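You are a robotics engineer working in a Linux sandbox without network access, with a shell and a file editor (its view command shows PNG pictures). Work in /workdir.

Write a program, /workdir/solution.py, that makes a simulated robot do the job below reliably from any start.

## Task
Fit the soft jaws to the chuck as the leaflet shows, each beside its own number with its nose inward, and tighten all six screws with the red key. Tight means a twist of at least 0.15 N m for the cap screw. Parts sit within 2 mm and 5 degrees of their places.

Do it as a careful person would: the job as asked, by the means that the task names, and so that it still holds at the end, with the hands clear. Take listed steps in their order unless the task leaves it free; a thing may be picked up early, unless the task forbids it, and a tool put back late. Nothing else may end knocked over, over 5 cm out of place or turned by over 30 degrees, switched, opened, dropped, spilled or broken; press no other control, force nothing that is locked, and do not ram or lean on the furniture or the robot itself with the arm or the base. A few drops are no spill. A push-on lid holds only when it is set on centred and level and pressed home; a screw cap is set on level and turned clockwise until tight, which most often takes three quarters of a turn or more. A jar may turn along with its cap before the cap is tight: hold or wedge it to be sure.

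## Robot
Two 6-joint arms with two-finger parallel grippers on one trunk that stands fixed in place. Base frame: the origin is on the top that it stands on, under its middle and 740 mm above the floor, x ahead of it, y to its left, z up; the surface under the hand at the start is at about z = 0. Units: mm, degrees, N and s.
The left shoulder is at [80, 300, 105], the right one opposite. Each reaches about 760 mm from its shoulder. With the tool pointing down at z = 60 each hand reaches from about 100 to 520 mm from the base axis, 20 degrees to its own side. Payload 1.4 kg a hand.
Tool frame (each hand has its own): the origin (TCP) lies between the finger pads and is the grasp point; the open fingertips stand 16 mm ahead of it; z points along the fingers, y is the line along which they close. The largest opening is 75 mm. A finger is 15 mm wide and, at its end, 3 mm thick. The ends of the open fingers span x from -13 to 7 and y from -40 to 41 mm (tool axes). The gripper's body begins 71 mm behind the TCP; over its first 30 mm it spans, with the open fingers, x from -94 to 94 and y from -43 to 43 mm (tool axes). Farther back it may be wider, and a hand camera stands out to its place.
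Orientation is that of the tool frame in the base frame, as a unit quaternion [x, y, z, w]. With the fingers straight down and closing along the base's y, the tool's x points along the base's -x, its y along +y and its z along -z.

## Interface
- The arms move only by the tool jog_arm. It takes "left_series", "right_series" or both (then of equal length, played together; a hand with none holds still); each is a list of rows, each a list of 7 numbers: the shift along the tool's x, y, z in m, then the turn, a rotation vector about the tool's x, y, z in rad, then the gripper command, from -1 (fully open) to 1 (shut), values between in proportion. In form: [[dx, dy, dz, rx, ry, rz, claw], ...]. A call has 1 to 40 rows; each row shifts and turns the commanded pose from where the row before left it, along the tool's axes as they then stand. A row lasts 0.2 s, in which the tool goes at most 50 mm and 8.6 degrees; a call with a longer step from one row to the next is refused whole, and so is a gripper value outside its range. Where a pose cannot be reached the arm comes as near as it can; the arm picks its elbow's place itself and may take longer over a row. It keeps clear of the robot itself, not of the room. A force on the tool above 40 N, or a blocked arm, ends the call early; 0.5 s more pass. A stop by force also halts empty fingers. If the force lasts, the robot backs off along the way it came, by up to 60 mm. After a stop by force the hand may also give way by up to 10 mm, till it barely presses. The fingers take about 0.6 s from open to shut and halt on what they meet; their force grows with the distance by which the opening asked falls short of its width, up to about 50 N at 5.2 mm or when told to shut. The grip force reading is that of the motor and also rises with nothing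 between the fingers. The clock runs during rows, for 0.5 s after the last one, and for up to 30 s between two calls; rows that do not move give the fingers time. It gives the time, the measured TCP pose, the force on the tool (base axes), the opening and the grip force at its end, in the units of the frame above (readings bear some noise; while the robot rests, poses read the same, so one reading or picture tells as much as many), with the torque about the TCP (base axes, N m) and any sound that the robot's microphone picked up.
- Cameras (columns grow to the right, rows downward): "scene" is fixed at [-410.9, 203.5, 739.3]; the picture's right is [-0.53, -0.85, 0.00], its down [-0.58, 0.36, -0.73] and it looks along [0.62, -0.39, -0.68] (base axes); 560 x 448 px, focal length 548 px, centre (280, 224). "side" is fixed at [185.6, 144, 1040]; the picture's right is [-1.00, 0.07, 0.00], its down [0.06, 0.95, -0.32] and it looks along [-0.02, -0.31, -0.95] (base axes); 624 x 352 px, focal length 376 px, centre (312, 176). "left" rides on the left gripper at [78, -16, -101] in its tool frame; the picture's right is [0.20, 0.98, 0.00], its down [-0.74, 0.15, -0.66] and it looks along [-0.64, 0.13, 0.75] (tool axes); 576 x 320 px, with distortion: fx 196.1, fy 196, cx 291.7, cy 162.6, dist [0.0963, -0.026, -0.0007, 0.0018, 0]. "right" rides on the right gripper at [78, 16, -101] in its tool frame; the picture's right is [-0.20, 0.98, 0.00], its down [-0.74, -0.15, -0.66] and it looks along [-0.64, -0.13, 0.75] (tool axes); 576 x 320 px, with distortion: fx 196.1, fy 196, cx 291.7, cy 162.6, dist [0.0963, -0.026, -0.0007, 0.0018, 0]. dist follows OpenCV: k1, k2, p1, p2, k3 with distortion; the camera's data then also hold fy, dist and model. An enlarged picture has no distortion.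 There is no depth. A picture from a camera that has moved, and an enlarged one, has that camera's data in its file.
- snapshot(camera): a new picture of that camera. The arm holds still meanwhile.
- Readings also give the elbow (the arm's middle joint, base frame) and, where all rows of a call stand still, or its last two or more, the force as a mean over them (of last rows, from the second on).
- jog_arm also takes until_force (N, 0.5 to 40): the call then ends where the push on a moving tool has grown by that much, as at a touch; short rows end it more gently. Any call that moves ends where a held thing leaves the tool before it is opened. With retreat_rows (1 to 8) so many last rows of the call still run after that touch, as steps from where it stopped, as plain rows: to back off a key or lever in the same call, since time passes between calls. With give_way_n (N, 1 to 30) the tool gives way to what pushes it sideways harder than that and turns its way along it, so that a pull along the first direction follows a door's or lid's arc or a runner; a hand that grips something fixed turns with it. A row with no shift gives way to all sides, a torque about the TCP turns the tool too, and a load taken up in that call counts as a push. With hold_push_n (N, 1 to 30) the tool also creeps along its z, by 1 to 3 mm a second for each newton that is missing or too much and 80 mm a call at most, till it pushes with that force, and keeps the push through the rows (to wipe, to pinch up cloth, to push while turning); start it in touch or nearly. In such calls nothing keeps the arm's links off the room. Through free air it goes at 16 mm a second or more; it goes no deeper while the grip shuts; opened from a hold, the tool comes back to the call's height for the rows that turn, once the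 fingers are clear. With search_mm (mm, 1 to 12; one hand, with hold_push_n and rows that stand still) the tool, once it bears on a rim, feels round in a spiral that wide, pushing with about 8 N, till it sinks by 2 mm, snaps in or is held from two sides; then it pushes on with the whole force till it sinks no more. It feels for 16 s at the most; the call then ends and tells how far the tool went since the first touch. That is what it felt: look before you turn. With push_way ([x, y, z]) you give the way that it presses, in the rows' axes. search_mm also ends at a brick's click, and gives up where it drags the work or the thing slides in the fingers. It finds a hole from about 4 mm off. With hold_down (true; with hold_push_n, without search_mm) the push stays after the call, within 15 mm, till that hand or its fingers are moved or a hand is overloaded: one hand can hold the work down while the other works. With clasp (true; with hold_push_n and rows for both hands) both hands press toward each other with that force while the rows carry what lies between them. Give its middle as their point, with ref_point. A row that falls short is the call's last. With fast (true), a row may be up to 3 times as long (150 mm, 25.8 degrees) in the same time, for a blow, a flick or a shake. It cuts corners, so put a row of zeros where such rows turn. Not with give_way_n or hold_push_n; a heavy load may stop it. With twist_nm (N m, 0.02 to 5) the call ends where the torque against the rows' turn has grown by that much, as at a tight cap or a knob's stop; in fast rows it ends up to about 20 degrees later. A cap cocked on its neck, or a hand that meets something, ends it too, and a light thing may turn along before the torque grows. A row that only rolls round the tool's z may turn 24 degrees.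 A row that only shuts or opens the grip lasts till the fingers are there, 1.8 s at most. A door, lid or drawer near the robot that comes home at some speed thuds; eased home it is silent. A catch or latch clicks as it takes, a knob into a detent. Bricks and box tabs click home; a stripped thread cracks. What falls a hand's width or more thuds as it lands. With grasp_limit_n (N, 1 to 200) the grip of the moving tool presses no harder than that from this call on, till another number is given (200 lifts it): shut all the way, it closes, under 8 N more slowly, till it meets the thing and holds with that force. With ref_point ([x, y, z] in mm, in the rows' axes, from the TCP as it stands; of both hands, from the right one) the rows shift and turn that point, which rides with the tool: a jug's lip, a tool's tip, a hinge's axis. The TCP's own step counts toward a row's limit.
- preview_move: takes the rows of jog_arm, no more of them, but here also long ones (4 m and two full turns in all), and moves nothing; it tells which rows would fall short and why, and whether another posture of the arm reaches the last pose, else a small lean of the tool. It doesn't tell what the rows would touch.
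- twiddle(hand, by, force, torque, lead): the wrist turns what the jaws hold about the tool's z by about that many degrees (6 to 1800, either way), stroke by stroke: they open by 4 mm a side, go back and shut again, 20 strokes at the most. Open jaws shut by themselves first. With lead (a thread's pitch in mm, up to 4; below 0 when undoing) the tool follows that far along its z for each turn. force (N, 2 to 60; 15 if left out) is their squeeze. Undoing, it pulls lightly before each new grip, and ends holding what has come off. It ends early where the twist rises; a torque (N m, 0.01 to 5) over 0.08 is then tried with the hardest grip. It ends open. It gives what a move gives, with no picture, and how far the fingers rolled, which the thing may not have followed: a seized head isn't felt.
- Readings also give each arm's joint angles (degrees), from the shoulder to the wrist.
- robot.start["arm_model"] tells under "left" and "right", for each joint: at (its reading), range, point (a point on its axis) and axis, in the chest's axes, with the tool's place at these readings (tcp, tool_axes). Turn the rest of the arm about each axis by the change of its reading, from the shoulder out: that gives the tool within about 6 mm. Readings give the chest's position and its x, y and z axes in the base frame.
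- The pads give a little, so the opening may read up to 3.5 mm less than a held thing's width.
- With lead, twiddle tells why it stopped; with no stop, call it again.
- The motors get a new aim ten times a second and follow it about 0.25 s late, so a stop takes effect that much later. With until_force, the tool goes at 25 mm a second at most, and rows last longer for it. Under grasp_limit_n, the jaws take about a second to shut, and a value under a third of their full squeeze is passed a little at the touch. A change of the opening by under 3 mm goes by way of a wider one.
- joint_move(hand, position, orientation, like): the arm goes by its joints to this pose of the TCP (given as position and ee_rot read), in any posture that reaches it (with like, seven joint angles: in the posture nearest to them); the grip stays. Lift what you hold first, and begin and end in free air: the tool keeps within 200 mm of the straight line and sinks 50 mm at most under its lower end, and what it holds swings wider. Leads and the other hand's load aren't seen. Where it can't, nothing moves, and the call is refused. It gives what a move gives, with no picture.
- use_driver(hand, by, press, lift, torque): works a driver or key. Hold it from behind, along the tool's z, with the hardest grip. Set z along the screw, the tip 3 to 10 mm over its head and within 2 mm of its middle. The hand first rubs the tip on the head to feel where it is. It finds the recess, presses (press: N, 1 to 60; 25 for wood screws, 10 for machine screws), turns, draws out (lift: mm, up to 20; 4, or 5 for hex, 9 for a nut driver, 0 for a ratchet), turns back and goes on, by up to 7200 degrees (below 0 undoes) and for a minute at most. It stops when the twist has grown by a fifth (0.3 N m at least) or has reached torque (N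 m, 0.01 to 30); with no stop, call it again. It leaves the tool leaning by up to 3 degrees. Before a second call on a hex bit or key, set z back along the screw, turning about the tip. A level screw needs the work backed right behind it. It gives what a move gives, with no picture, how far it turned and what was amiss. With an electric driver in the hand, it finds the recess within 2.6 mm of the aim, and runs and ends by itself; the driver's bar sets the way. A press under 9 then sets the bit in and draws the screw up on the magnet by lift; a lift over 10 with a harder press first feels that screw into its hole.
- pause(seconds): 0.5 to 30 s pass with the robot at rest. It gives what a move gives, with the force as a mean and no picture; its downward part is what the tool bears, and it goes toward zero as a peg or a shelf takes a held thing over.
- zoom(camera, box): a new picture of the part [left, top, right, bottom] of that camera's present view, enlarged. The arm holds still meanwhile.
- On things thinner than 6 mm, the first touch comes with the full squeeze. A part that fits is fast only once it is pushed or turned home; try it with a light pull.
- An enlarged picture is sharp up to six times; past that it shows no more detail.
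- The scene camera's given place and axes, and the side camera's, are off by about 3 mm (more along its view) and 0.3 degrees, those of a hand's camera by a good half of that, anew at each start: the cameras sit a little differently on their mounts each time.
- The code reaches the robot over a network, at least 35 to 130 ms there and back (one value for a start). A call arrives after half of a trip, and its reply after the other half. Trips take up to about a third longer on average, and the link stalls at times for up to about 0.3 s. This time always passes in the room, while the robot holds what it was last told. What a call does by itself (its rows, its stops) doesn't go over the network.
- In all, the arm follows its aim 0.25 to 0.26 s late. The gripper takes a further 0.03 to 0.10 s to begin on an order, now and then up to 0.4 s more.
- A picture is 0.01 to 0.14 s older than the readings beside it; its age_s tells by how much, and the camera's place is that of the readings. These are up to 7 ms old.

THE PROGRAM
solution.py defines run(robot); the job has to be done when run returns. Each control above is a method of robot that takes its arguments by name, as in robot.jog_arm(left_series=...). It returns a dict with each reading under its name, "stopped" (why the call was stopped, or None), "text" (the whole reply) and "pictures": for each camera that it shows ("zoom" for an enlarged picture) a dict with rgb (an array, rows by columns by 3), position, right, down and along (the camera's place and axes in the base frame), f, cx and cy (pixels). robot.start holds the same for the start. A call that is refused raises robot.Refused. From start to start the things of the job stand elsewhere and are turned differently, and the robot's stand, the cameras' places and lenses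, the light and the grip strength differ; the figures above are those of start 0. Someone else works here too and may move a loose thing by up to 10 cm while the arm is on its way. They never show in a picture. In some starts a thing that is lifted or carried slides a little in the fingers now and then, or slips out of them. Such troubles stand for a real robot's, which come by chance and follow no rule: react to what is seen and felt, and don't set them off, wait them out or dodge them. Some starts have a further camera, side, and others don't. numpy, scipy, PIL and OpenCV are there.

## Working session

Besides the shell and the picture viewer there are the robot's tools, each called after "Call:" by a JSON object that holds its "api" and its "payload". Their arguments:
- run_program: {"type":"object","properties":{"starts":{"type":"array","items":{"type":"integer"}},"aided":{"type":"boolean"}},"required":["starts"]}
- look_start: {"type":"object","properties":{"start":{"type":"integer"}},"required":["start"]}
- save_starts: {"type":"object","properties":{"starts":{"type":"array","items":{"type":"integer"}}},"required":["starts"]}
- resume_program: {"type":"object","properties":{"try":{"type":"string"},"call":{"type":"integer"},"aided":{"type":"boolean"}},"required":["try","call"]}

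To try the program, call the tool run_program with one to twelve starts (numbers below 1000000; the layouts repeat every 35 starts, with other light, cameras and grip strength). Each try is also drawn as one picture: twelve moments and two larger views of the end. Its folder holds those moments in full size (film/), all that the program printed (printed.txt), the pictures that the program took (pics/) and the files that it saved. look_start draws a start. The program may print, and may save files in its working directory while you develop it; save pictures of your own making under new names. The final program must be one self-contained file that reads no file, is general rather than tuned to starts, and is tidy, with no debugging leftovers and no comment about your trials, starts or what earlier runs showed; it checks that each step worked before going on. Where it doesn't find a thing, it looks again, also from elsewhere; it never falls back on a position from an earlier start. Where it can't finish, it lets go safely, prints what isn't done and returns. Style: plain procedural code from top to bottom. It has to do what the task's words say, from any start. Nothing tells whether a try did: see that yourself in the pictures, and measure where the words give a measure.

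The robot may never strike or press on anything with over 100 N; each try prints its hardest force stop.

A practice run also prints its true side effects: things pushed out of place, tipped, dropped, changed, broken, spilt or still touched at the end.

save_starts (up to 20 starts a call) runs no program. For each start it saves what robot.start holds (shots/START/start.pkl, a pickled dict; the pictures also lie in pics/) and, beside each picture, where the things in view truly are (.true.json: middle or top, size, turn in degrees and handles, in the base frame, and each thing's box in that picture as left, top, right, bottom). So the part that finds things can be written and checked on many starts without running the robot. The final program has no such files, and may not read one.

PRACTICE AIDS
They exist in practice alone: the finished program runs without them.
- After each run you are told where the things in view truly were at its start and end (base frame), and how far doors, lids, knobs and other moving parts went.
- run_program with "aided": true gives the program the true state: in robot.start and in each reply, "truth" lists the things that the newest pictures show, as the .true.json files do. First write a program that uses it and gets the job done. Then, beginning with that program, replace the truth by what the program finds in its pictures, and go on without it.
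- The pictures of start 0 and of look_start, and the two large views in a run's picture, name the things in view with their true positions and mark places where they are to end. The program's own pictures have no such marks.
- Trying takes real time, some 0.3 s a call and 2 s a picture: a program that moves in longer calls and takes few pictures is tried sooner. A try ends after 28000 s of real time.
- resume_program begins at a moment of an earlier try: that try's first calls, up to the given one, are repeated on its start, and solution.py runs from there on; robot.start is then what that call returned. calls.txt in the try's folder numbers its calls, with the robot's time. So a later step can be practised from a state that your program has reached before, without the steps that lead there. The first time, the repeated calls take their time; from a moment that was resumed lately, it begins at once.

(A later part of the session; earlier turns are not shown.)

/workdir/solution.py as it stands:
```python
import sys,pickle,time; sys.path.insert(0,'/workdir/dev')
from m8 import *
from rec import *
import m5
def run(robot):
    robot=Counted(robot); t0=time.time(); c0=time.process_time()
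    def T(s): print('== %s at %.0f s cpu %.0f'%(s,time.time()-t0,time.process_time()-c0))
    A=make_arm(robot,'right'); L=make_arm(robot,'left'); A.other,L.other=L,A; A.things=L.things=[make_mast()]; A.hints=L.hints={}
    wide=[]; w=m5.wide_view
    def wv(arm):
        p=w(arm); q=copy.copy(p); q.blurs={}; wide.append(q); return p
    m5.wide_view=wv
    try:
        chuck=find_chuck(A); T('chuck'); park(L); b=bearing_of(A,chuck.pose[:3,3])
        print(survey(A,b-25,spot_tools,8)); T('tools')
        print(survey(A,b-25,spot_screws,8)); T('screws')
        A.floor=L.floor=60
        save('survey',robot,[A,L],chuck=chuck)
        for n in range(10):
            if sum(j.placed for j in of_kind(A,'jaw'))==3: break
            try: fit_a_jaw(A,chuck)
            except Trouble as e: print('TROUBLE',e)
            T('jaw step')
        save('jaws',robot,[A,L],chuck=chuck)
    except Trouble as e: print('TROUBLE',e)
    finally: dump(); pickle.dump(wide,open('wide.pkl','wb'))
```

Call:
{"api": "run_program", "payload": {"starts": [36,46]}}

```text
start 36: the program ran to its end; ended at 274 s after 177 calls; force stops 0; side effects: none; picture: runs/029_start36/film.png
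truly, at the start (base frame, mm): soft jaw middle [199.0, -69.0, 15.0], turned 177.0 degrees; soft jaw middle [184.0, 120.0, 15.0], turned 107.0 degrees; soft jaw middle [295.0, 20.0, 15.0], turned 133.0 degrees; cap screw middle [439.0, -322.0, 16.0], turned -16.0 degrees; cap screw middle [370.0, -396.0, 18.0], turned -167.0 degrees; cap screw middle [433.0, -461.0, 18.0], turned 34.0 degrees; cap screw middle [426.0, -242.0, 18.0], turned -93.0 degrees; cap screw middle [520.0, -286.0, 24.0], turned 45.0 degrees; cap screw middle [646.0, -213.0, 18.0], turned -124.0 degrees; chuck leaflet middle [512.0, 200.0, 133.0], turned -40.0 degrees; t-handle hex key middle [651.0, -368.0, 65.0], turned -45.0 degrees; g clamp middle [233.0, 488.0, 13.0], turned -60.0 degrees
truly, at the end (base frame, mm): soft jaw middle [383.0, -112.0, 77.0], turned 45.0 degrees; soft jaw middle [305.0, -133.0, 77.0], turned 165.0 degrees; soft jaw middle [362.0, -190.0, 77.0], turned -75.0 degrees; cap screw middle [370.0, -396.0, 18.0], turned -167.0 degrees; cap screw middle [433.0, -461.0, 18.0], turned 34.0 degrees; cap screw middle [426.0, -242.0, 18.0], turned -93.0 degrees; cap screw middle [520.0, -286.0, 24.0], turned 45.0 degrees; cap screw middle [646.0, -213.0, 18.0], turned -124.0 degrees; g clamp middle [233.0, 488.0, 13.0], turned -60.0 degrees; chuck leaflet middle [512.0, 200.0, 133.0], turned -40.0 degrees; t-handle hex key middle [651.0, -368.0, 65.0], turned -45.0 degrees
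.3  0.28 0.62 0.36 0.23] gap 25.7
in hand 0.93 57 [ 0.19 -0.17  0.24 -0.2  -0.04  0.29] [0.38 0.31 0.28 0.63 0.4  0.25] gap 25.7
chuck 0.9 123 [ 0.37 -0.61 -0.43  0.03  0.47  0.01]
   down [-0.78 -0.13 -1.   -0.54 -0.07  0.09]
   rubbed [-0.66  0.17 -0.87 -0.24 -0.27  0.19]
seated 0.93 0.9 [ 0.16 -0.3  -0.46 -0.05 -1.26 -0.06]
== jaw step at 118 s cpu 12
jaw merits [1, 0] [-9.  1.] [1.84 1.77]
jaw hover 0.89 85 [ 5.8  -2.97  1.06 -2.91 -1.3   2.32]
TROUBLE the jaw can't be gripped that way
== jaw step at 123 s cpu 13
jaw merits [1, 0] [-9. -9.] [1.84 1.79]
shift right 3.3906050061976107 (array([208.,  40.,   0.]), np.float64(-19.999999999999993))
jaw hover 0.91 86 [-2.38 -1.55 -0.62  0.22  0.27  0.83]
grasp jaw 25.7 53.1
in hand 0.94 61 [-0.33 -0.87 -0.01  0.08  0.69 -0.77] [0.24 0.2  0.18 0.35 0.22 0.24] gap 25.7
in hand 0.88 59 [-0.06 -0.02 -0.08 -0.21 -0.08  0.07] [0.29 0.21 0.21 0.38 0.24 0.21] gap 25.7
set down [-0.31  0.65  3.21]
== jaw step at 140 s cpu 13
jaw merits [1, 0] [ 1.92 -9.  ] [2.   1.79]
jaw hover 0.9 104 [-0.78 -0.22 -2.18  0.5   0.39  4.44]
grasp jaw 25.9 53.0
in hand 0.84 71 [ 0.27  0.72 -0.61  0.4   0.45 -0.02] [0.21 0.21 0.19 0.4  0.16 0.21] gap 25.9
in hand 0.84 70 [-0.06  0.09 -0.01  0.18  0.11  0.1 ] [0.21 0.22 0.19 0.41 0.17 0.22] gap 25.9
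chuck 1.0 125 [ 0.44  0.09  0.41  0.38 -0.1   0.08]
   down [-0.19  0.28 -0.94 -0.05 -0.39  0.16]
   rubbed [-0.91  1.03 -0.86 -0.08 -0.17  0.28]
seated 0.87 1.0 [-0.63  0.47 -0.03 -0.1  -0.01  0.06]
== jaw step at 173 s cpu 13
jaw merits [0] [-9.] [1.79]
shift right 3.3973975662087534 (array([208., -40.,   0.]), np.float64(-80.00000000000003))
jaw hover 0.87 83 [-1.1   1.55 -1.29  1.29  0.69  0.26]
grasp jaw 25.7 52.9
in hand 0.88 53 [-0.08 -0.66 -0.02  0.5   0.07 -0.23] [0.33 0.33 0.27 0.64 0.48 0.26] gap 25.7
in hand 0.89 55 [ 0.26  0.31  0.24  0.73 -0.12 -0.16] [0.3  0.35 0.25 0.64 0.44 0.32] gap 25.7
set down [1.61 1.9  1.58]
== jaw step at 196 s cpu 14
jaw merits [0] [1.82] [2.]
jaw hover 0.89 88 [-1.18  0.17 -1.17 -0.46  0.31 -0.05]
grasp jaw 25.9 52.5
in hand 0.93 64 [-1.02 -1.36 -0.36 -0.4   0.53  0.09] [0.28 0.2  0.18 0.33 0.19 0.24] gap 25.9
in hand 0.94 65 [ 0.2  -0.04  0.17  0.04 -0.06 -0.04] [0.32 0.21 0.19 0.4  0.22 0.23] gap 25.9
chuck 1.0 86 [-0.13  0.42 -0.5   0.3  -0.54 -0.16]
   down [ 0.58 -0.02 -0.24  0.15 -0.71  0.11]
   rubbed [ 0.64  0.16 -0.23  0.05 -0.67  0.12]
seated 0.96 1.0 [ 1.18 -0.09 -0.24 -0.02 -0.72 -0.03]
== jaw step at 227 s cpu 14
CHECKPOINT jaws call 177

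start 46: the program ran to its end; ended at 592 s after 562 calls; force stops 0; side effects: none; picture: runs/029_start46/film.png
truly, at the start (base frame, mm): soft jaw middle [92.0, 101.0, 15.0], turned 137.0 degrees; soft jaw middle [-73.0, 142.0, 15.0], turned -127.0 degrees; soft jaw middle [106.0, -39.0, 15.0], turned 31.0 degrees; cap screw middle [238.0, -201.0, 24.0], turned 102.0 degrees; cap screw middle [267.0, -266.0, 18.0], turned 113.0 degrees; cap screw middle [333.0, -386.0, 18.0], turned 1.0 degrees; cap screw middle [382.0, -219.0, 24.0], turned 45.0 degrees; cap screw middle [414.0, -251.0, 24.0], turned 45.0 degrees; cap screw middle [445.0, -283.0, 24.0], turned 45.0 degrees; t-handle hex key middle [544.0, -332.0, 65.0], turned -45.0 degrees; chuck leaflet middle [431.0, 55.0, 133.0], turned -41.0 degrees; g clamp middle [127.0, 523.0, 13.0], turned -60.0 degrees
truly, at the end (base frame, mm): soft jaw middle [92.0, 101.0, 15.0], turned 137.0 degrees; soft jaw middle [-73.0, 142.0, 15.0], turned -127.0 degrees; soft jaw middle [106.0, -39.0, 15.0], turned 31.0 degrees; cap screw middle [238.0, -201.0, 24.0], turned 102.0 degrees; cap screw middle [267.0, -266.0, 18.0], turned 113.0 degrees; cap screw middle [333.0, -386.0, 18.0], turned 1.0 degrees; cap screw middle [382.0, -219.0, 24.0], turned 45.0 degrees; cap screw middle [414.0, -251.0, 24.0], turned 45.0 degrees; cap screw middle [445.0, -283.0, 24.0], turned 45.0 degrees; g clamp middle [127.0, 523.0, 13.0], turned -60.0 degrees; t-handle hex key middle [544.0, -332.0, 65.0], turned -45.0 degrees; chuck leaflet middle [431.0, 55.0, 133.0], turned -41.0 degrees
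.39 0.15 15 [ 436.07 -250.54    1.46] 157
jaw? 1 [ 385.37 -183.08   22.  ] 0.41 0.18 17 [ 387.55 -199.15    1.18] 158
jaw? 1 [ 588.23 -373.83   22.  ] 0.39 0.15 10 [ 598.95 -371.51    7.21] -41
lookout right [ 362.42 -211.87  195.  ] spot_jaws
jaw? 1 [ 470.74 -271.72   22.  ] 0.47 0.1 13 [ 454.45 -265.8    -3.63] 155
jaw? 1 [ 409.47 -337.67   22.  ] 0.34 0.14 14 [ 393.66 -316.77    5.04] 130
jaw? 1 [ 383.96 -187.3    22.  ] 0.48 0.14 11 [ 374.69 -199.45   20.3 ] -153
lookout right [ 371.33 -347.93  195.  ] spot_jaws
jaw? 1 [ 418.8  -227.87   22.  ] 0.52 0.26 12 [ 414.38 -235.91   -1.19] 113
jaw? 1 [ 470.64 -278.7    22.  ] 0.43 0.19 22 [ 470.04 -273.31  -10.69] 17
jaw? 1 [704.3  -87.19  22.  ] 0.48 0.25 25 [699.72 -92.77  -0.98] -150
lookout right [ 321.9  -475.02  195.  ] spot_jaws
jaw? 1 [ 568.19 -285.77   22.  ] 0.32 0.2 23 [ 571.49 -293.29   -7.51] 104
jaw? 1 [ 517.94 -361.04   22.  ] 0.34 0.17 17 [ 559.26 -349.94   -0.39] -169
jaw? 1 [ 513.59 -304.98   22.  ] 0.29 0.13 16 [ 560.11 -289.46   -5.26] -50
lookout right [ 223.4 -569.3  195. ] spot_jaws
jaw? 1 [ 633.85 -639.87   22.  ] 0.28 0.13 17 [ 599.44 -630.95    4.62] -129
jaw? 1 [ 664.5  -604.25   22.  ] 0.24 0.11 14 [ 636.86 -602.92    0.55] -124
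jaw? 1 [ 649.23 -623.23   22.  ] 0.26 0.1 13 [ 629.46 -624.61   -4.6 ] -126
lookout left [141.53  -4.27 195.  ] spot_jaws
lookout left [262.48  58.7  195.  ] spot_jaws
jaw? 1 [ 400.05 -191.41   22.  ] 0.59 0.24 24 [ 413.38 -203.89    4.52] 135
lookout left [375. 300. 195.] spot_jaws
lookout left [345.49 433.12 195.  ] spot_jaws
jaw? 1 [439.61 194.88  22.  ] 0.27 0.21 8 [445.49 182.3   -0.24] 134
STOP stopped in row 5 (left hand): the arm was blocked (hand on something outside); the commanded pose is now the measured one 75.0
travel stopped: stopped in row 5 (left hand): the arm was blocked (hand on something outside); the commanded pose is now the measured one
STOP stopped in row 4 (left hand): the arm was blocked; the commanded pose is now the measured one 75.0
travel stopped: stopped in row 4 (left hand): the arm was blocked; the commanded pose is now the measured one
STOP stopped in row 4 (left hand): the arm was blocked; the commanded pose is now the measured one 75.0
travel stopped: stopped in row 4 (left hand): the arm was blocked; the commanded pose is now the measured one
TROUBLE the left arm is blocked: stopped in row 4 (left hand): the arm was blocked; the commanded pose is now the measured one
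== jaw step at 484 s cpu 82
CHECKPOINT jaws call 562
```

```bash
cd /workdir; ls; ls dev tmp runs | head -150; wc -l dev/*.py solution.py
```

```text
dev
pics
runs
shots
solution.py
start0
tmp
dev:
__pycache__
ba.py
base.py
dbg.py
kin.py
m1.py
m2.py
m3.py
m4.py
m5.py
m6.py
m7.py
m8.py
rec.py
vis.py

runs:
002_start1
004_start3
005_start3
006_start5
007_start5
008_start5
009_start5
010_start2
011_start0
011_start11
011_start19
011_start21
011_start22
011_start25
011_start27
011_start8
012_start22
012_start25
012_start5
013_start5
014_start5
015_start5
016_start5
017_start5
018_start5
019_start5
020_start5
021_start5
022_start5
023_start5
024_start5
025_start5
026_start5
027_start5
028_start5
029_start36
029_start46

tmp:
a.jpg
b.jpg
cal.py
cal2.py
cal3.py
cal5.pkl
cal5b.pkl
fake.py
fr.py
grip.py
jm.py
k1.py
k2.py
kh.py
lg.py
mast.py
mont.py
mount.py
rect.py
scene_0.jpg
scene_1.jpg
scene_2.jpg
scene_3.jpg
sheet.py
side_0.jpg
side_1.jpg
side_2.jpg
side_3.jpg
sm.py
tab.py
tri.py
v.py
win.py
   25 dev/ba.py
   58 dev/base.py
   37 dev/dbg.py
   38 dev/kin.py
  271 dev/m1.py
  239 dev/m2.py
  157 dev/m3.py
  212 dev/m4.py
  327 dev/m5.py
   96 dev/m6.py
  167 dev/m7.py
  162 dev/m8.py
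   34 dev/rec.py
  101 dev/vis.py
   26 solution.py
 1950 total
```

```bash
cd /workdir; cat dev/m1.py dev/m2.py
```

```text
import cv2
import numpy as np
from functools import partial
from types import SimpleNamespace as Bag
from scipy.optimize import least_squares
from scipy.spatial.transform import Rotation

# ---------------------------------------------------------------- geometry

DEG = np.pi / 180
UP = np.array([0., 0., 1.])
DOWNWARD = np.diag([-1., 1., -1.])
dbg = print  # DBG
D6 = np.array([1, 1, 1, DEG, DEG, DEG])  # DBG


def turn(vector):
    return cv2.Rodrigues(np.asarray(vector, float))[0]


def turn_of(R):
    return Rotation.from_matrix(R).as_rotvec()


def spin(axis, angle):
    """Rotation matrices about a coordinate axis (0, 1, 2), for any array of angles in radians."""
    angle = np.asarray(angle, float)
    i, j = (axis + 1) % 3, (axis + 2) % 3
    R = np.zeros(angle.shape + (3, 3))
    R[..., axis, axis] = 1
    R[..., i, i] = R[..., j, j] = np.cos(angle)
    R[..., j, i] = np.sin(angle)
    R[..., i, j] = -R[..., j, i]
    return R


def frame(p=(0, 0, 0), R=np.eye(3)):
    p, R = np.asarray(p, float), np.asarray(R, float)
    T = np.zeros(np.broadcast_shapes(p.shape[:-1], R.shape[:-2]) + (4, 4))
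    T[..., :3, :3], T[..., :3, 3], T[..., 3, 3] = R, p, 1
    return T


def inverse(T):
    return np.linalg.inv(T)


def apply(T, points):
    return np.asarray(points, float) @ np.swapaxes(T[..., :3, :3], -1, -2) + (T[..., None, :3, 3] if T.ndim > 2 else T[:3, 3])


def nudge(v):
    return frame(v[:3], turn(v[3:]))


def between(A, B):
    D = inverse(A) @ B
    return np.r_[D[:3, 3], turn_of(D[:3, :3])]


def shifted(T, by):
    return frame(by) @ T


def flat(x, y, z, yaw):
    return frame((x, y, z), spin(2, yaw * DEG))


def yaw_of(T):
    return np.arctan2(T[1, 0], T[0, 0]) / DEG


def wrap(angle, period=360):
    return (angle + period / 2) % period - period / 2


def unit(v):
    return v / (np.linalg.norm(v, axis=-1, keepdims=True) + 1e-12)


def polar(radius, angle, z=0.):
    return np.array([radius * np.cos(angle * DEG), radius * np.sin(angle * DEG), z])


def facing(yaw, tilt, lean=0.):
    """Tool axes: fingers down, tilted toward the heading (camera below them) and leant sideways."""
    return spin(2, np.asarray(yaw) * DEG) @ spin(1, -np.asarray(tilt) * DEG) @ DOWNWARD @ spin(0, np.asarray(lean) * DEG)


def grid(*axes):
    return [a.ravel().astype(float) for a in np.meshgrid(*axes, indexing="ij")]


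# ---------------------------------------------------------------- the arm

LOW = np.array([-140, -86, 24, -86, -80, -116]) * DEG
HIGH = np.array([140, 110, 170, 86.5, 80, 116]) * DEG
SLACK = np.array([.2, .27, .33, .3, .3, .25]) * DEG
GIVE = np.array([1, 1, 1, 7., 7, 7])


class Trouble(Exception):
    """A step that can't be done as it was begun."""


def read_pose(reading, hand):
    return frame(reading[hand + "_position"], Rotation.from_quat(reading[hand + "_ee_rot"]).as_matrix())


def make_arm(robot, hand):
    """Link lengths and camera mount from the robot's own description."""
    start = robot.start
    model, picture = start["arm_model"][hand], start["pictures"][hand]
    chest = np.array(start["chest position"], float)
    point, axis = np.array(model["point"], float), unit(np.array(model["axis"], float))
    axes = Rotation.from_matrix(np.array(model["tool_axes"]).T).as_matrix()
    wrist = point[5] + axis[5] * ((point[6] - point[5]) @ axis[5])
    upper, fore = point[3] - point[1], point[4] - point[3]
    arm = Bag(robot=robot, hand=hand, base=point[0, :2], height=point[1, 2] + chest[2],
              offset=np.linalg.norm((point[1] - point[0])[:2]), upper=np.linalg.norm(upper), fore=np.linalg.norm(fore),
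              crook=model["at"][3] * DEG - np.arctan2(np.cross(upper, fore) @ axis[3], upper @ fore),
              neck=np.linalg.norm(wrist - point[4]), tcp=axes.T @ (np.array(model["tcp"]) - wrist))
    tool = frame(start[hand + "_position"], axes)
    arm.lens = {k: picture[k] for k in ("f", "cx", "cy", "dist")}
    arm.size = picture["rgb"].shape[1::-1]
    arm.stated_mount = arm.mount = inverse(tool) @ camera_pose(picture)
    arm.bias, arm.sag, arm.lift = np.zeros(6), np.zeros(6), 0.
    arm.claw, arm.held, arm.samples, arm.floor = -1., None, [], 105.
    take_reading(arm, start)
    arm.aim, arm.way = arm.q.copy(), np.zeros(6)
    return arm


def forward(arm, q, links=False):
    q = np.asarray(q, float)
    yaw = spin(2, q[..., 0])

    def link(pitch, length):
        return length * (yaw @ spin(1, pitch))[..., 2]
    pitch = q[..., 1] + q[..., 2] + q[..., 3] - np.pi
    shoulder = np.r_[arm.base, arm.height] + arm.offset * yaw[..., 0]
    elbow = shoulder + link(q[..., 1], arm.upper)
    hinge = elbow + link(q[..., 1] + q[..., 2] - arm.crook, arm.fore)
    wrist = hinge - link(pitch, arm.neck)
    neck = yaw @ spin(1, pitch) @ DOWNWARD
    R = neck @ spin(0, q[..., 4]) @ spin(2, q[..., 5])
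    T = frame(wrist + R @ arm.tcp, R)
    return (T, shoulder, elbow, hinge, wrist, neck) if links else T


def backward(arm, T):
    R = T[..., :3, :3]
    wrist = T[..., :3, 3] - R @ arm.tcp
    dx, dy = wrist[..., 0] - arm.base[0], wrist[..., 1] - arm.base[1]
    yaw = np.arctan2(dy, dx)
    M = spin(2, -yaw) @ R
    pitch = np.arctan2(-M[..., 0, 2], -M[..., 2, 2])
    r = np.hypot(dx, dy) - arm.offset + arm.neck * np.sin(pitch)
    z = wrist[..., 2] - arm.height + arm.neck * np.cos(pitch)
    bend = np.arccos(np.clip((r * r + z * z - arm.upper ** 2 - arm.fore ** 2) / (2 * arm.upper * arm.fore), -1, 1))
    shoulder = np.arctan2(r, z) - np.arctan2(arm.fore * np.sin(bend), arm.upper + arm.fore * np.cos(bend))
    elbow = bend + arm.crook
    return np.stack([yaw, shoulder, elbow, wrap(pitch + np.pi - shoulder - elbow, 2 * np.pi),
                     np.arcsin(np.clip(-M[..., 1, 2], -1, 1)), np.arctan2(M[..., 1, 0], M[..., 1, 1])], -1)


def droop(arm, q):
    """Lever of the hand's weight about each joint, in units of 100 mm."""
    T, shoulder, elbow, hinge, wrist, neck = forward(arm, q, True)
    weight = wrist + 90 * T[..., :3, 2]

    def lever(point, axis):
        return -(np.cross(axis, weight - point))[..., 2] / 100
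    zero = np.zeros(np.shape(q)[:-1])
    side = neck[..., 1]
    return np.stack([zero, lever(shoulder, side), lever(elbow, side), lever(hinge, side), lever(wrist, neck[..., 0]), zero], -1)


def true_pose(arm, q=None):
    q = arm.q if q is None else q
    return shifted(forward(arm, q + arm.bias + arm.sag * droop(arm, q)), arm.lift * UP)


def joints_for(arm, T):
    """The joint readings at which the tool truly stands at T."""
    q = backward(arm, shifted(T, -arm.lift * UP))
    return q - arm.bias - arm.sag * droop(arm, q)


def room(q):
    """Degrees left to the nearest joint limit."""
    return np.minimum(q - LOW, HIGH - q).min(-1) / DEG


def take_reading(arm, reading):
    arm.reading = reading
    arm.q = backward(arm, read_pose(reading, arm.hand))
    arm.gap = reading[arm.hand + "_finger_gap"]


def lose(arm, thing, why):
    """Forget a thing that isn't where it was, but remember where to begin looking for it."""
    arm.things[:] = [t for t in arm.things if t is not thing]
    arm.hints[thing.kind] = thing.pose[:3, 3]
    raise Trouble("the %s %s" % (thing.kind, why))


def play(arm, aims, **options):
    """Send joint aims as rows of jog_arm. Returns why it stopped, or None."""
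    path = [arm.aim]
    for q in aims:
        n = 1
        while True:
            part = path[-1] + (q - path[-1]) * np.arange(n + 1)[:, None] / n
            T = forward(arm, part)
            D = inverse(T[:-1]) @ T[1:]
            if np.linalg.norm(D[:, :3, 3], axis=1).max() < 45 and np.linalg.norm(turn_of(D[:, :3, :3]), axis=1).max() < 8.3 * DEG:
                break
            n += 1
        path += list(part[1:])
    path = np.array(path)
    T = forward(arm, path)
    D = inverse(T[:-1]) @ T[1:]
    rows = np.c_[D[:, :3, 3] / 1000, turn_of(D[:, :3, :3]), np.full(len(D), arm.claw)].tolist()
    for k in range(0, len(rows), 40):
        reading = arm.robot.jog_arm(**{arm.hand + "_series": rows[k:k + 40]}, **options)
        take_reading(arm, reading)
        dropped = arm.held and arm.gap < arm.held.width - 3.5
        if reading["stopped"] or dropped:
            dbg("STOP", reading["stopped"], arm.gap)
            arm.aim, arm.way = arm.q.copy(), np.zeros(6)
        if dropped:
            thing, arm.held = arm.held, None
            thing.pose = true_pose(arm) @ arm.grip
            lose(arm, thing, "slipped from the fingers")
        if reading["stopped"]:
            return reading["stopped"]
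    for step in np.diff(path, axis=0):
        arm.way = np.clip(arm.way + step / SLACK, -1, 1)
    arm.aim = path[-1]
    return None


def camera_pose(picture):
    axes = np.c_[picture["right"], picture["down"], picture["along"]]
    return frame(picture["position"], Rotation.from_matrix(axes).as_matrix())


def lens_pixels(arm, X):
    """Pixels, in the hand camera's plain picture, of points given in its own frame."""
    x = X[..., :2] / np.maximum(X[..., 2:], 1)
    r2 = np.minimum((x * x).sum(-1, keepdims=True), 3.5)
    k = arm.lens["dist"]
    return arm.lens["f"] * x * (1 + k[0] * r2 + k[1] * r2 * r2) + [arm.lens["cx"], arm.lens["cy"]]


def zoom_box(size, pixels, pad):
    size = np.array(size, float)
    low, high = np.clip(pixels.min(0) - pad, 0, size), np.clip(pixels.max(0) + pad, 0, size)
    half = size / 2 * np.clip(((high - low) / size).max(), 1 / 6, 1)
    middle = np.clip((low + high) / 2, half, size - half)
    return [int(round(v)) for v in np.r_[middle - half, middle + half]]


def look(arm, points=None, pad=8, box=None):
    """An enlarged picture of the hand camera that holds these points of the room."""
    pose = true_pose(arm) @ arm.mount
    if box is None:
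        box = zoom_box(arm.size, lens_pixels(arm, apply(inverse(pose), points)), pad)
    picture = arm.robot.zoom(camera=arm.hand, box=box)["pictures"]["zoom"]
    return Bag(rgb=picture["rgb"], f=picture["f"], cx=picture["cx"], cy=picture["cy"], pose=pose, q=arm.q.copy(), gap=arm.gap)
from m1 import *

# ---------------------------------------------------------------- fitting outlines to pictures
# An outline is an array with a row per edge point: place, tangent, outward direction, the colour
# weights by which the inside exceeds the outside (zeros: any contrast), and the normal of its face.

DARK, LIGHT, ANY = (-.33, -.34, -.33), (.33, .34, .33), (0, 0, 0)
HUES = [(1, -.7, -.3), (.5, .5, -1), (-1, .2, .8)]


def edge_rows(places, tangents, outward, colour, face):
    places = np.atleast_2d(places)
    return np.hstack([np.broadcast_to(np.asarray(a, float), places.shape) for a in (places, tangents, outward, colour, face)])


def ring(middle, radius, colour, n=24, start=0, end=360, face=UP):
    a = (start + (end - start) * (np.arange(n) + .5) / n) * DEG
    out = np.c_[np.cos(a), np.sin(a), 0 * a]
    return edge_rows(np.array(middle) + radius * out, np.cross(UP, out), out, colour, face)


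def segment(a, b, outward, colour, n=6, face=(0, 0, 0)):
    a, b = np.array(a, float), np.array(b, float)
    return edge_rows(a + (b - a) * (np.arange(n)[:, None] + 1) / (n + 1), unit(b - a), outward, colour, face)


def patch(middle, u, v, colour, n=6, sides=(0, 1, 2, 3)):
    """The border of a rectangle with half sides u and v; it faces along u x v."""
    middle, u, v = (np.array(a, float) for a in (middle, u, v))
    borders = [(u, v), (v, u), (-u, v), (-v, u)]
    return np.vstack([segment(middle + o - t, middle + o + t, unit(o), colour, n, unit(np.cross(u, v))) for o, t in [borders[k] for k in sides]])


def barrel(eye, radius, low, high, colour, n=8):
    """The two silhouette lines of a cylinder about the z axis, seen from eye."""
    toward = np.arctan2(eye[1], eye[0]) / DEG
    half = np.arccos(min(1, radius / max(np.hypot(eye[0], eye[1]), 1e-6))) / DEG
    return np.vstack([segment(polar(radius, a, low), polar(radius, a, high), polar(1, a), colour, n) for a in (toward - half, toward + half)])


def pixels(picture, X):
    return picture.f * X[..., :2] / np.maximum(X[..., 2:], 10) + [picture.cx - .5, picture.cy - .5]


def project(picture, points):
    return pixels(picture, apply(inverse(picture.pose), points))


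def rays(picture, u):
    u = np.asarray(u, float)
    d = np.concatenate([(u - [picture.cx - .5, picture.cy - .5]) / picture.f, np.ones(u.shape[:-1] + (1,))], -1)
    return unit(d @ picture.pose[:3, :3].T)


def at_height(picture, u, z):
    d, eye = rays(picture, u), picture.pose[:3, 3]
    return eye + d * (z - eye[2]) / np.minimum(d[..., 2:], -1e-3)


def sample(image, u):
    grid_u = u.reshape(u.shape[0], -1, 2).astype("f4")
    return cv2.remap(image, grid_u[..., 0], grid_u[..., 1], cv2.INTER_LINEAR, borderMode=cv2.BORDER_REPLICATE).reshape(*u.shape[:-1], -1)


def in_sight(picture, X):
    """Which points of the camera's frame lie in the picture and are not behind the hand."""
    u = pixels(picture, X)
    h, w = picture.rgb.shape[:2]
    ok = (X[..., 2] > 20) & (u[..., 0] > 3) & (u[..., 0] < w - 4) & (u[..., 1] > 3) & (u[..., 1] < h - 4)
    ok[ok] = picture.hidden[u[ok][:, 1].astype(int), u[ok][:, 0].astype(int)] == 0
    return ok


def lay_outline(picture, T, outline):
    """The outline's points that the picture can show: rows, their numbers, pixels and outward normals."""
    C = inverse(picture.pose) @ T
    eye = inverse(C)[:3, 3]
    rows = outline(eye) if callable(outline) else outline
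    X = apply(C, rows[:, :3])
    faced = (unit(eye - rows[:, :3]) * rows[:, 12:]).sum(1) >= .12 * np.abs(rows[:, 12:]).max(1)
    index = np.nonzero(faced & in_sight(picture, X))[0]
    rows, X = rows[index], X[index]
    u = pixels(picture, X)
    along, out = (pixels(picture, X + .05 * rows[:, k:k + 3] @ C[:3, :3].T) - u for k in (3, 6))
    normal = unit(along[:, ::-1] * [1, -1])
    return rows, index, u, normal * np.where((normal * out).sum(1) < 0, -1, 1)[:, None]


def contrast(change, colour, share):
    return np.where(np.abs(colour).sum(1)[:, None] > 0, np.einsum("nkc,nc->nk", change, colour), share * np.linalg.norm(change, axis=2))


def blurred(picture, sigma):
    if sigma not in picture.blurs:
        picture.blurs[sigma] = cv2.GaussianBlur(picture.rgb.astype("f4"), (0, 0), sigma)
    return picture.blurs[sigma]


def find_edges(picture, u, normal, colour, reach):
    """Distance along each normal to the best edge within reach, and its strength."""
    s = np.arange(-int(reach * 2) - 3, int(reach * 2) + 4) / 2
    line, side = u[:, None] + s[None, :, None] * normal[:, None], 1.5 * (normal[:, ::-1] * [1, -1])[:, None]
    profile = sum(sample(blurred(picture, 1.), line + k * side) for k in (-1, 0, 1)) / 3
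    g, s = contrast((profile[:, :-4] - profile[:, 4:]) / 2, colour, .58), s[2:-2]
    peak = (g[:, 1:-1] >= g[:, :-2]) & (g[:, 1:-1] > g[:, 2:])
    merit = np.sqrt(np.maximum(g[:, 1:-1], 0)) * (1 - .5 * (s[1:-1] / (reach + .5)) ** 2)
    k, i = np.argmax(np.where(peak, merit, -1), axis=1) + 1, np.arange(len(u))
    a, b, c, peak = g[i, k - 1], g[i, k], g[i, k + 1], peak[i, k - 1]
    return s[k] + peak * .25 * (a - c) / np.minimum(a - 2 * b + c, -1e-6), b * peak


def edge_slopes(picture, T, places, targets, normal):
    """Pixel misses of outline points, and how they change with a small move of the thing."""
    C = inverse(picture.pose) @ T
    X = apply(C, places)
    g = (picture.f / X[:, 2:] * np.c_[normal, -(normal * X[:, :2]).sum(1) / X[:, 2]]) @ C[:3, :3]
    return ((targets - pixels(picture, X)) * normal).sum(1), np.c_[g, np.cross(places, g)]


def fit(pictures, prior, outline, spread, start=None, reaches=(9, 6, 4, 2.5, 2.5), weak=1.2):
    """The pose that lays the outline on the pictures' edges. spread: trust in the prior (mm, degrees)."""
    T = prior if start is None else start
    trust = np.diag(1 / np.r_[spread[:3], np.array(spread[3:]) * DEG] ** 2)
    for reach in reaches:
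        found, shown = [], 0
        for picture in pictures:
            rows, index, u, normal = lay_outline(picture, T, outline)
            shown += len(rows)
            if len(rows):
                s, strength = find_edges(picture, u, normal, rows[:, 9:12], reach)
                k = strength > weak
                found.append((picture, rows[k, :3], (u + s[:, None] * normal)[k], normal[k], np.minimum(strength[k] / (4 * weak), 1), index[k]))
        if sum(len(f[1]) for f in found) < 6:
            return Bag(pose=T, share=0., count=0, shown=shown, doubt=np.full(6, 99.), found=[])
        for k in range(4):
            H, b, misses = trust.copy(), -trust @ between(prior, T), []
            for picture, places, targets, normal, weight, _ in found:
                miss, J = edge_slopes(picture, T, places, targets, normal)
                weight = weight / (1 + (miss / (reach * (.4 if k else .8))) ** 2) ** 2
                H += J.T @ (J * weight[:, None])
                b += J.T @ (weight * miss)
                misses.append(miss)
            T = T @ nudge(np.linalg.solve(H, b))
    count = int((np.abs(np.concatenate(misses)) < 1.2).sum())
    return Bag(pose=T, share=count / shown, count=count, shown=shown, found=found, information=H,
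               doubt=np.sqrt(np.diag(np.linalg.inv(H))) / [1, 1, 1, DEG, DEG, DEG])


def slide(picture, poses, outline, span, level=None):
    """Of these poses, each slid over the picture by up to span pixels, the best on its edges: (score, pose)."""
    sigma = max(1., round(span / 12))
    image = blurred(picture, sigma)
    slope = [cv2.Sobel(image, -1, 1 - k, k) * (sigma / 8) * (picture.hidden == 0)[..., None] for k in (0, 1)]
    for g in slope:
        g[[0, -1]] = g[:, [0, -1]] = 0
    steps = np.arange(-np.ceil(span / sigma), np.ceil(span / sigma) + 1) * sigma
    shifts = np.c_[tuple(grid(steps, steps))]
    best, eye = (-1., poses[0]), picture.pose[:3, 3]
    open_view = Bag(**{**vars(picture), "hidden": np.zeros_like(picture.hidden)})
    for T in poses:
        rows, _, u, normal = lay_outline(open_view, T, outline)
        if len(rows) < 8:
            continue
        where = u[:, None] + shifts
        change = -sum(sample(slope[k], where) * normal[:, k, None, None] for k in (0, 1))
        score = np.tanh(contrast(change, rows[:, 9:12], .3) / 5).sum(0) / (len(rows) + 8)
        k = np.argmax(score)
        if score[k] > best[0]:
            middle = apply(T, rows[:, :3].mean(0))
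            target = project(picture, middle) + shifts[k]
            moved = eye + rays(picture, target) * np.linalg.norm(middle - eye) if level is None else at_height(picture, target, middle[2])
            best = score[k], shifted(T, moved - middle)
    return best


def hand_shapes(gap):
    """Convex pieces of the hand, in the tool's frame."""
    finger = np.array([[6, 0, 17], [6, 3, 17], [-6, 0, 17], [-6, 3, 17], [7, 0, -50], [7, 23, -50], [-60, 0, -27], [-60, 16, -27], [-97, 0, -42], [-97, 23, -42], [-97, 23, -55], [-97, 0, -55]], float) + [0, gap / 2, 0]
    wide = max(43, gap / 2 + 24)
    return [finger, finger * [1, -1, 1], np.c_[tuple(grid([-97, 8], [-wide, wide], [-76, -50]))]]


def cover(picture, points, margin=0, mask=None):
    """Mark the convex hull of these points as hidden."""
    mask = picture.hidden if mask is None else mask
    hull = cv2.convexHull(np.clip(project(picture, points), -8000, 8000).round().astype("i4"))
    cv2.fillConvexPoly(mask, hull, 1)
    if margin:
        cv2.polylines(mask, [hull], True, 1, 2 * int(margin) + 1)


def prepare(picture, mount=None):
    picture.blurs, picture.hidden = {}, np.zeros(picture.rgb.shape[:2], "u1")
    if mount is not None:
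        for shape in hand_shapes(picture.gap):
            cover(picture, apply(picture.pose @ inverse(mount), shape), 2 + picture.f / 110)
    return picture


def drum(eye, radius, low, high, colour, n=8, ends=(1, 1), chamfer=0.):
    """The silhouette of a cylinder about the z axis, with its lower and upper end where asked."""
    toward = np.arctan2(eye[1], eye[0]) / DEG
    rows = [barrel(eye, radius, low, high, colour, n)]
    for z, wanted, near in ((low, ends[0], eye[2] > low), (high, ends[1], eye[2] < high)):
        if wanted:
            middle = toward + (0 if near else 180)
            rows.append(ring((0, 0, z), radius - chamfer, colour, 10, middle - 75, middle + 75, (0, 0, 0)))
    return np.vstack(rows)


def unless_overlapped(rows, eye, inside):
    """Turn away the rows whose line of sight passes through another piece."""
    way = unit(rows[:, :3] - eye)
    crossed = inside(rows[:, None, :3] + np.arange(-45, 45, 1.5)[:, None] * way[:, None]).any(1)
    rows[crossed, 12:] = way[crossed]
    return rows


def in_drum(radius, low, high):
    return lambda P: (P[..., 0] ** 2 + P[..., 1] ** 2 < radius ** 2) & (P[..., 2] > low) & (P[..., 2] < high)


def rounded_box(eye, middle, half, radius, colour, counts):
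    """The silhouette lines of a box with rounded edges."""
    core, rows = np.array(half, float) - radius, []
    for k in range(3):
        i, j, axis = (k + 1) % 3, (k + 2) % 3, np.eye(3)[k]
        for si, sj in zip(*grid((-1, 1), (-1, 1))):
            corner = np.zeros(3)
            corner[i], corner[j] = si * core[i], sj * core[j]
            view = (eye - middle - corner) * (1 - axis)
            out = unit(np.cross(axis, view))
            out *= np.sign(out[i] * si + out[j] * sj)
            lean = radius / np.linalg.norm(view)
            out = out * np.sqrt(1 - lean ** 2) + unit(view) * lean
            on_rim = out[i] * si > -.02 and out[j] * sj > -.02
            place = middle + corner + radius * out
            rows.append(segment(place - axis * (core[k] + 1), place + axis * (core[k] + 1), out, colour, counts[k], (0, 0, 0) if on_rim else -unit(view)))
    return np.vstack(rows)
```

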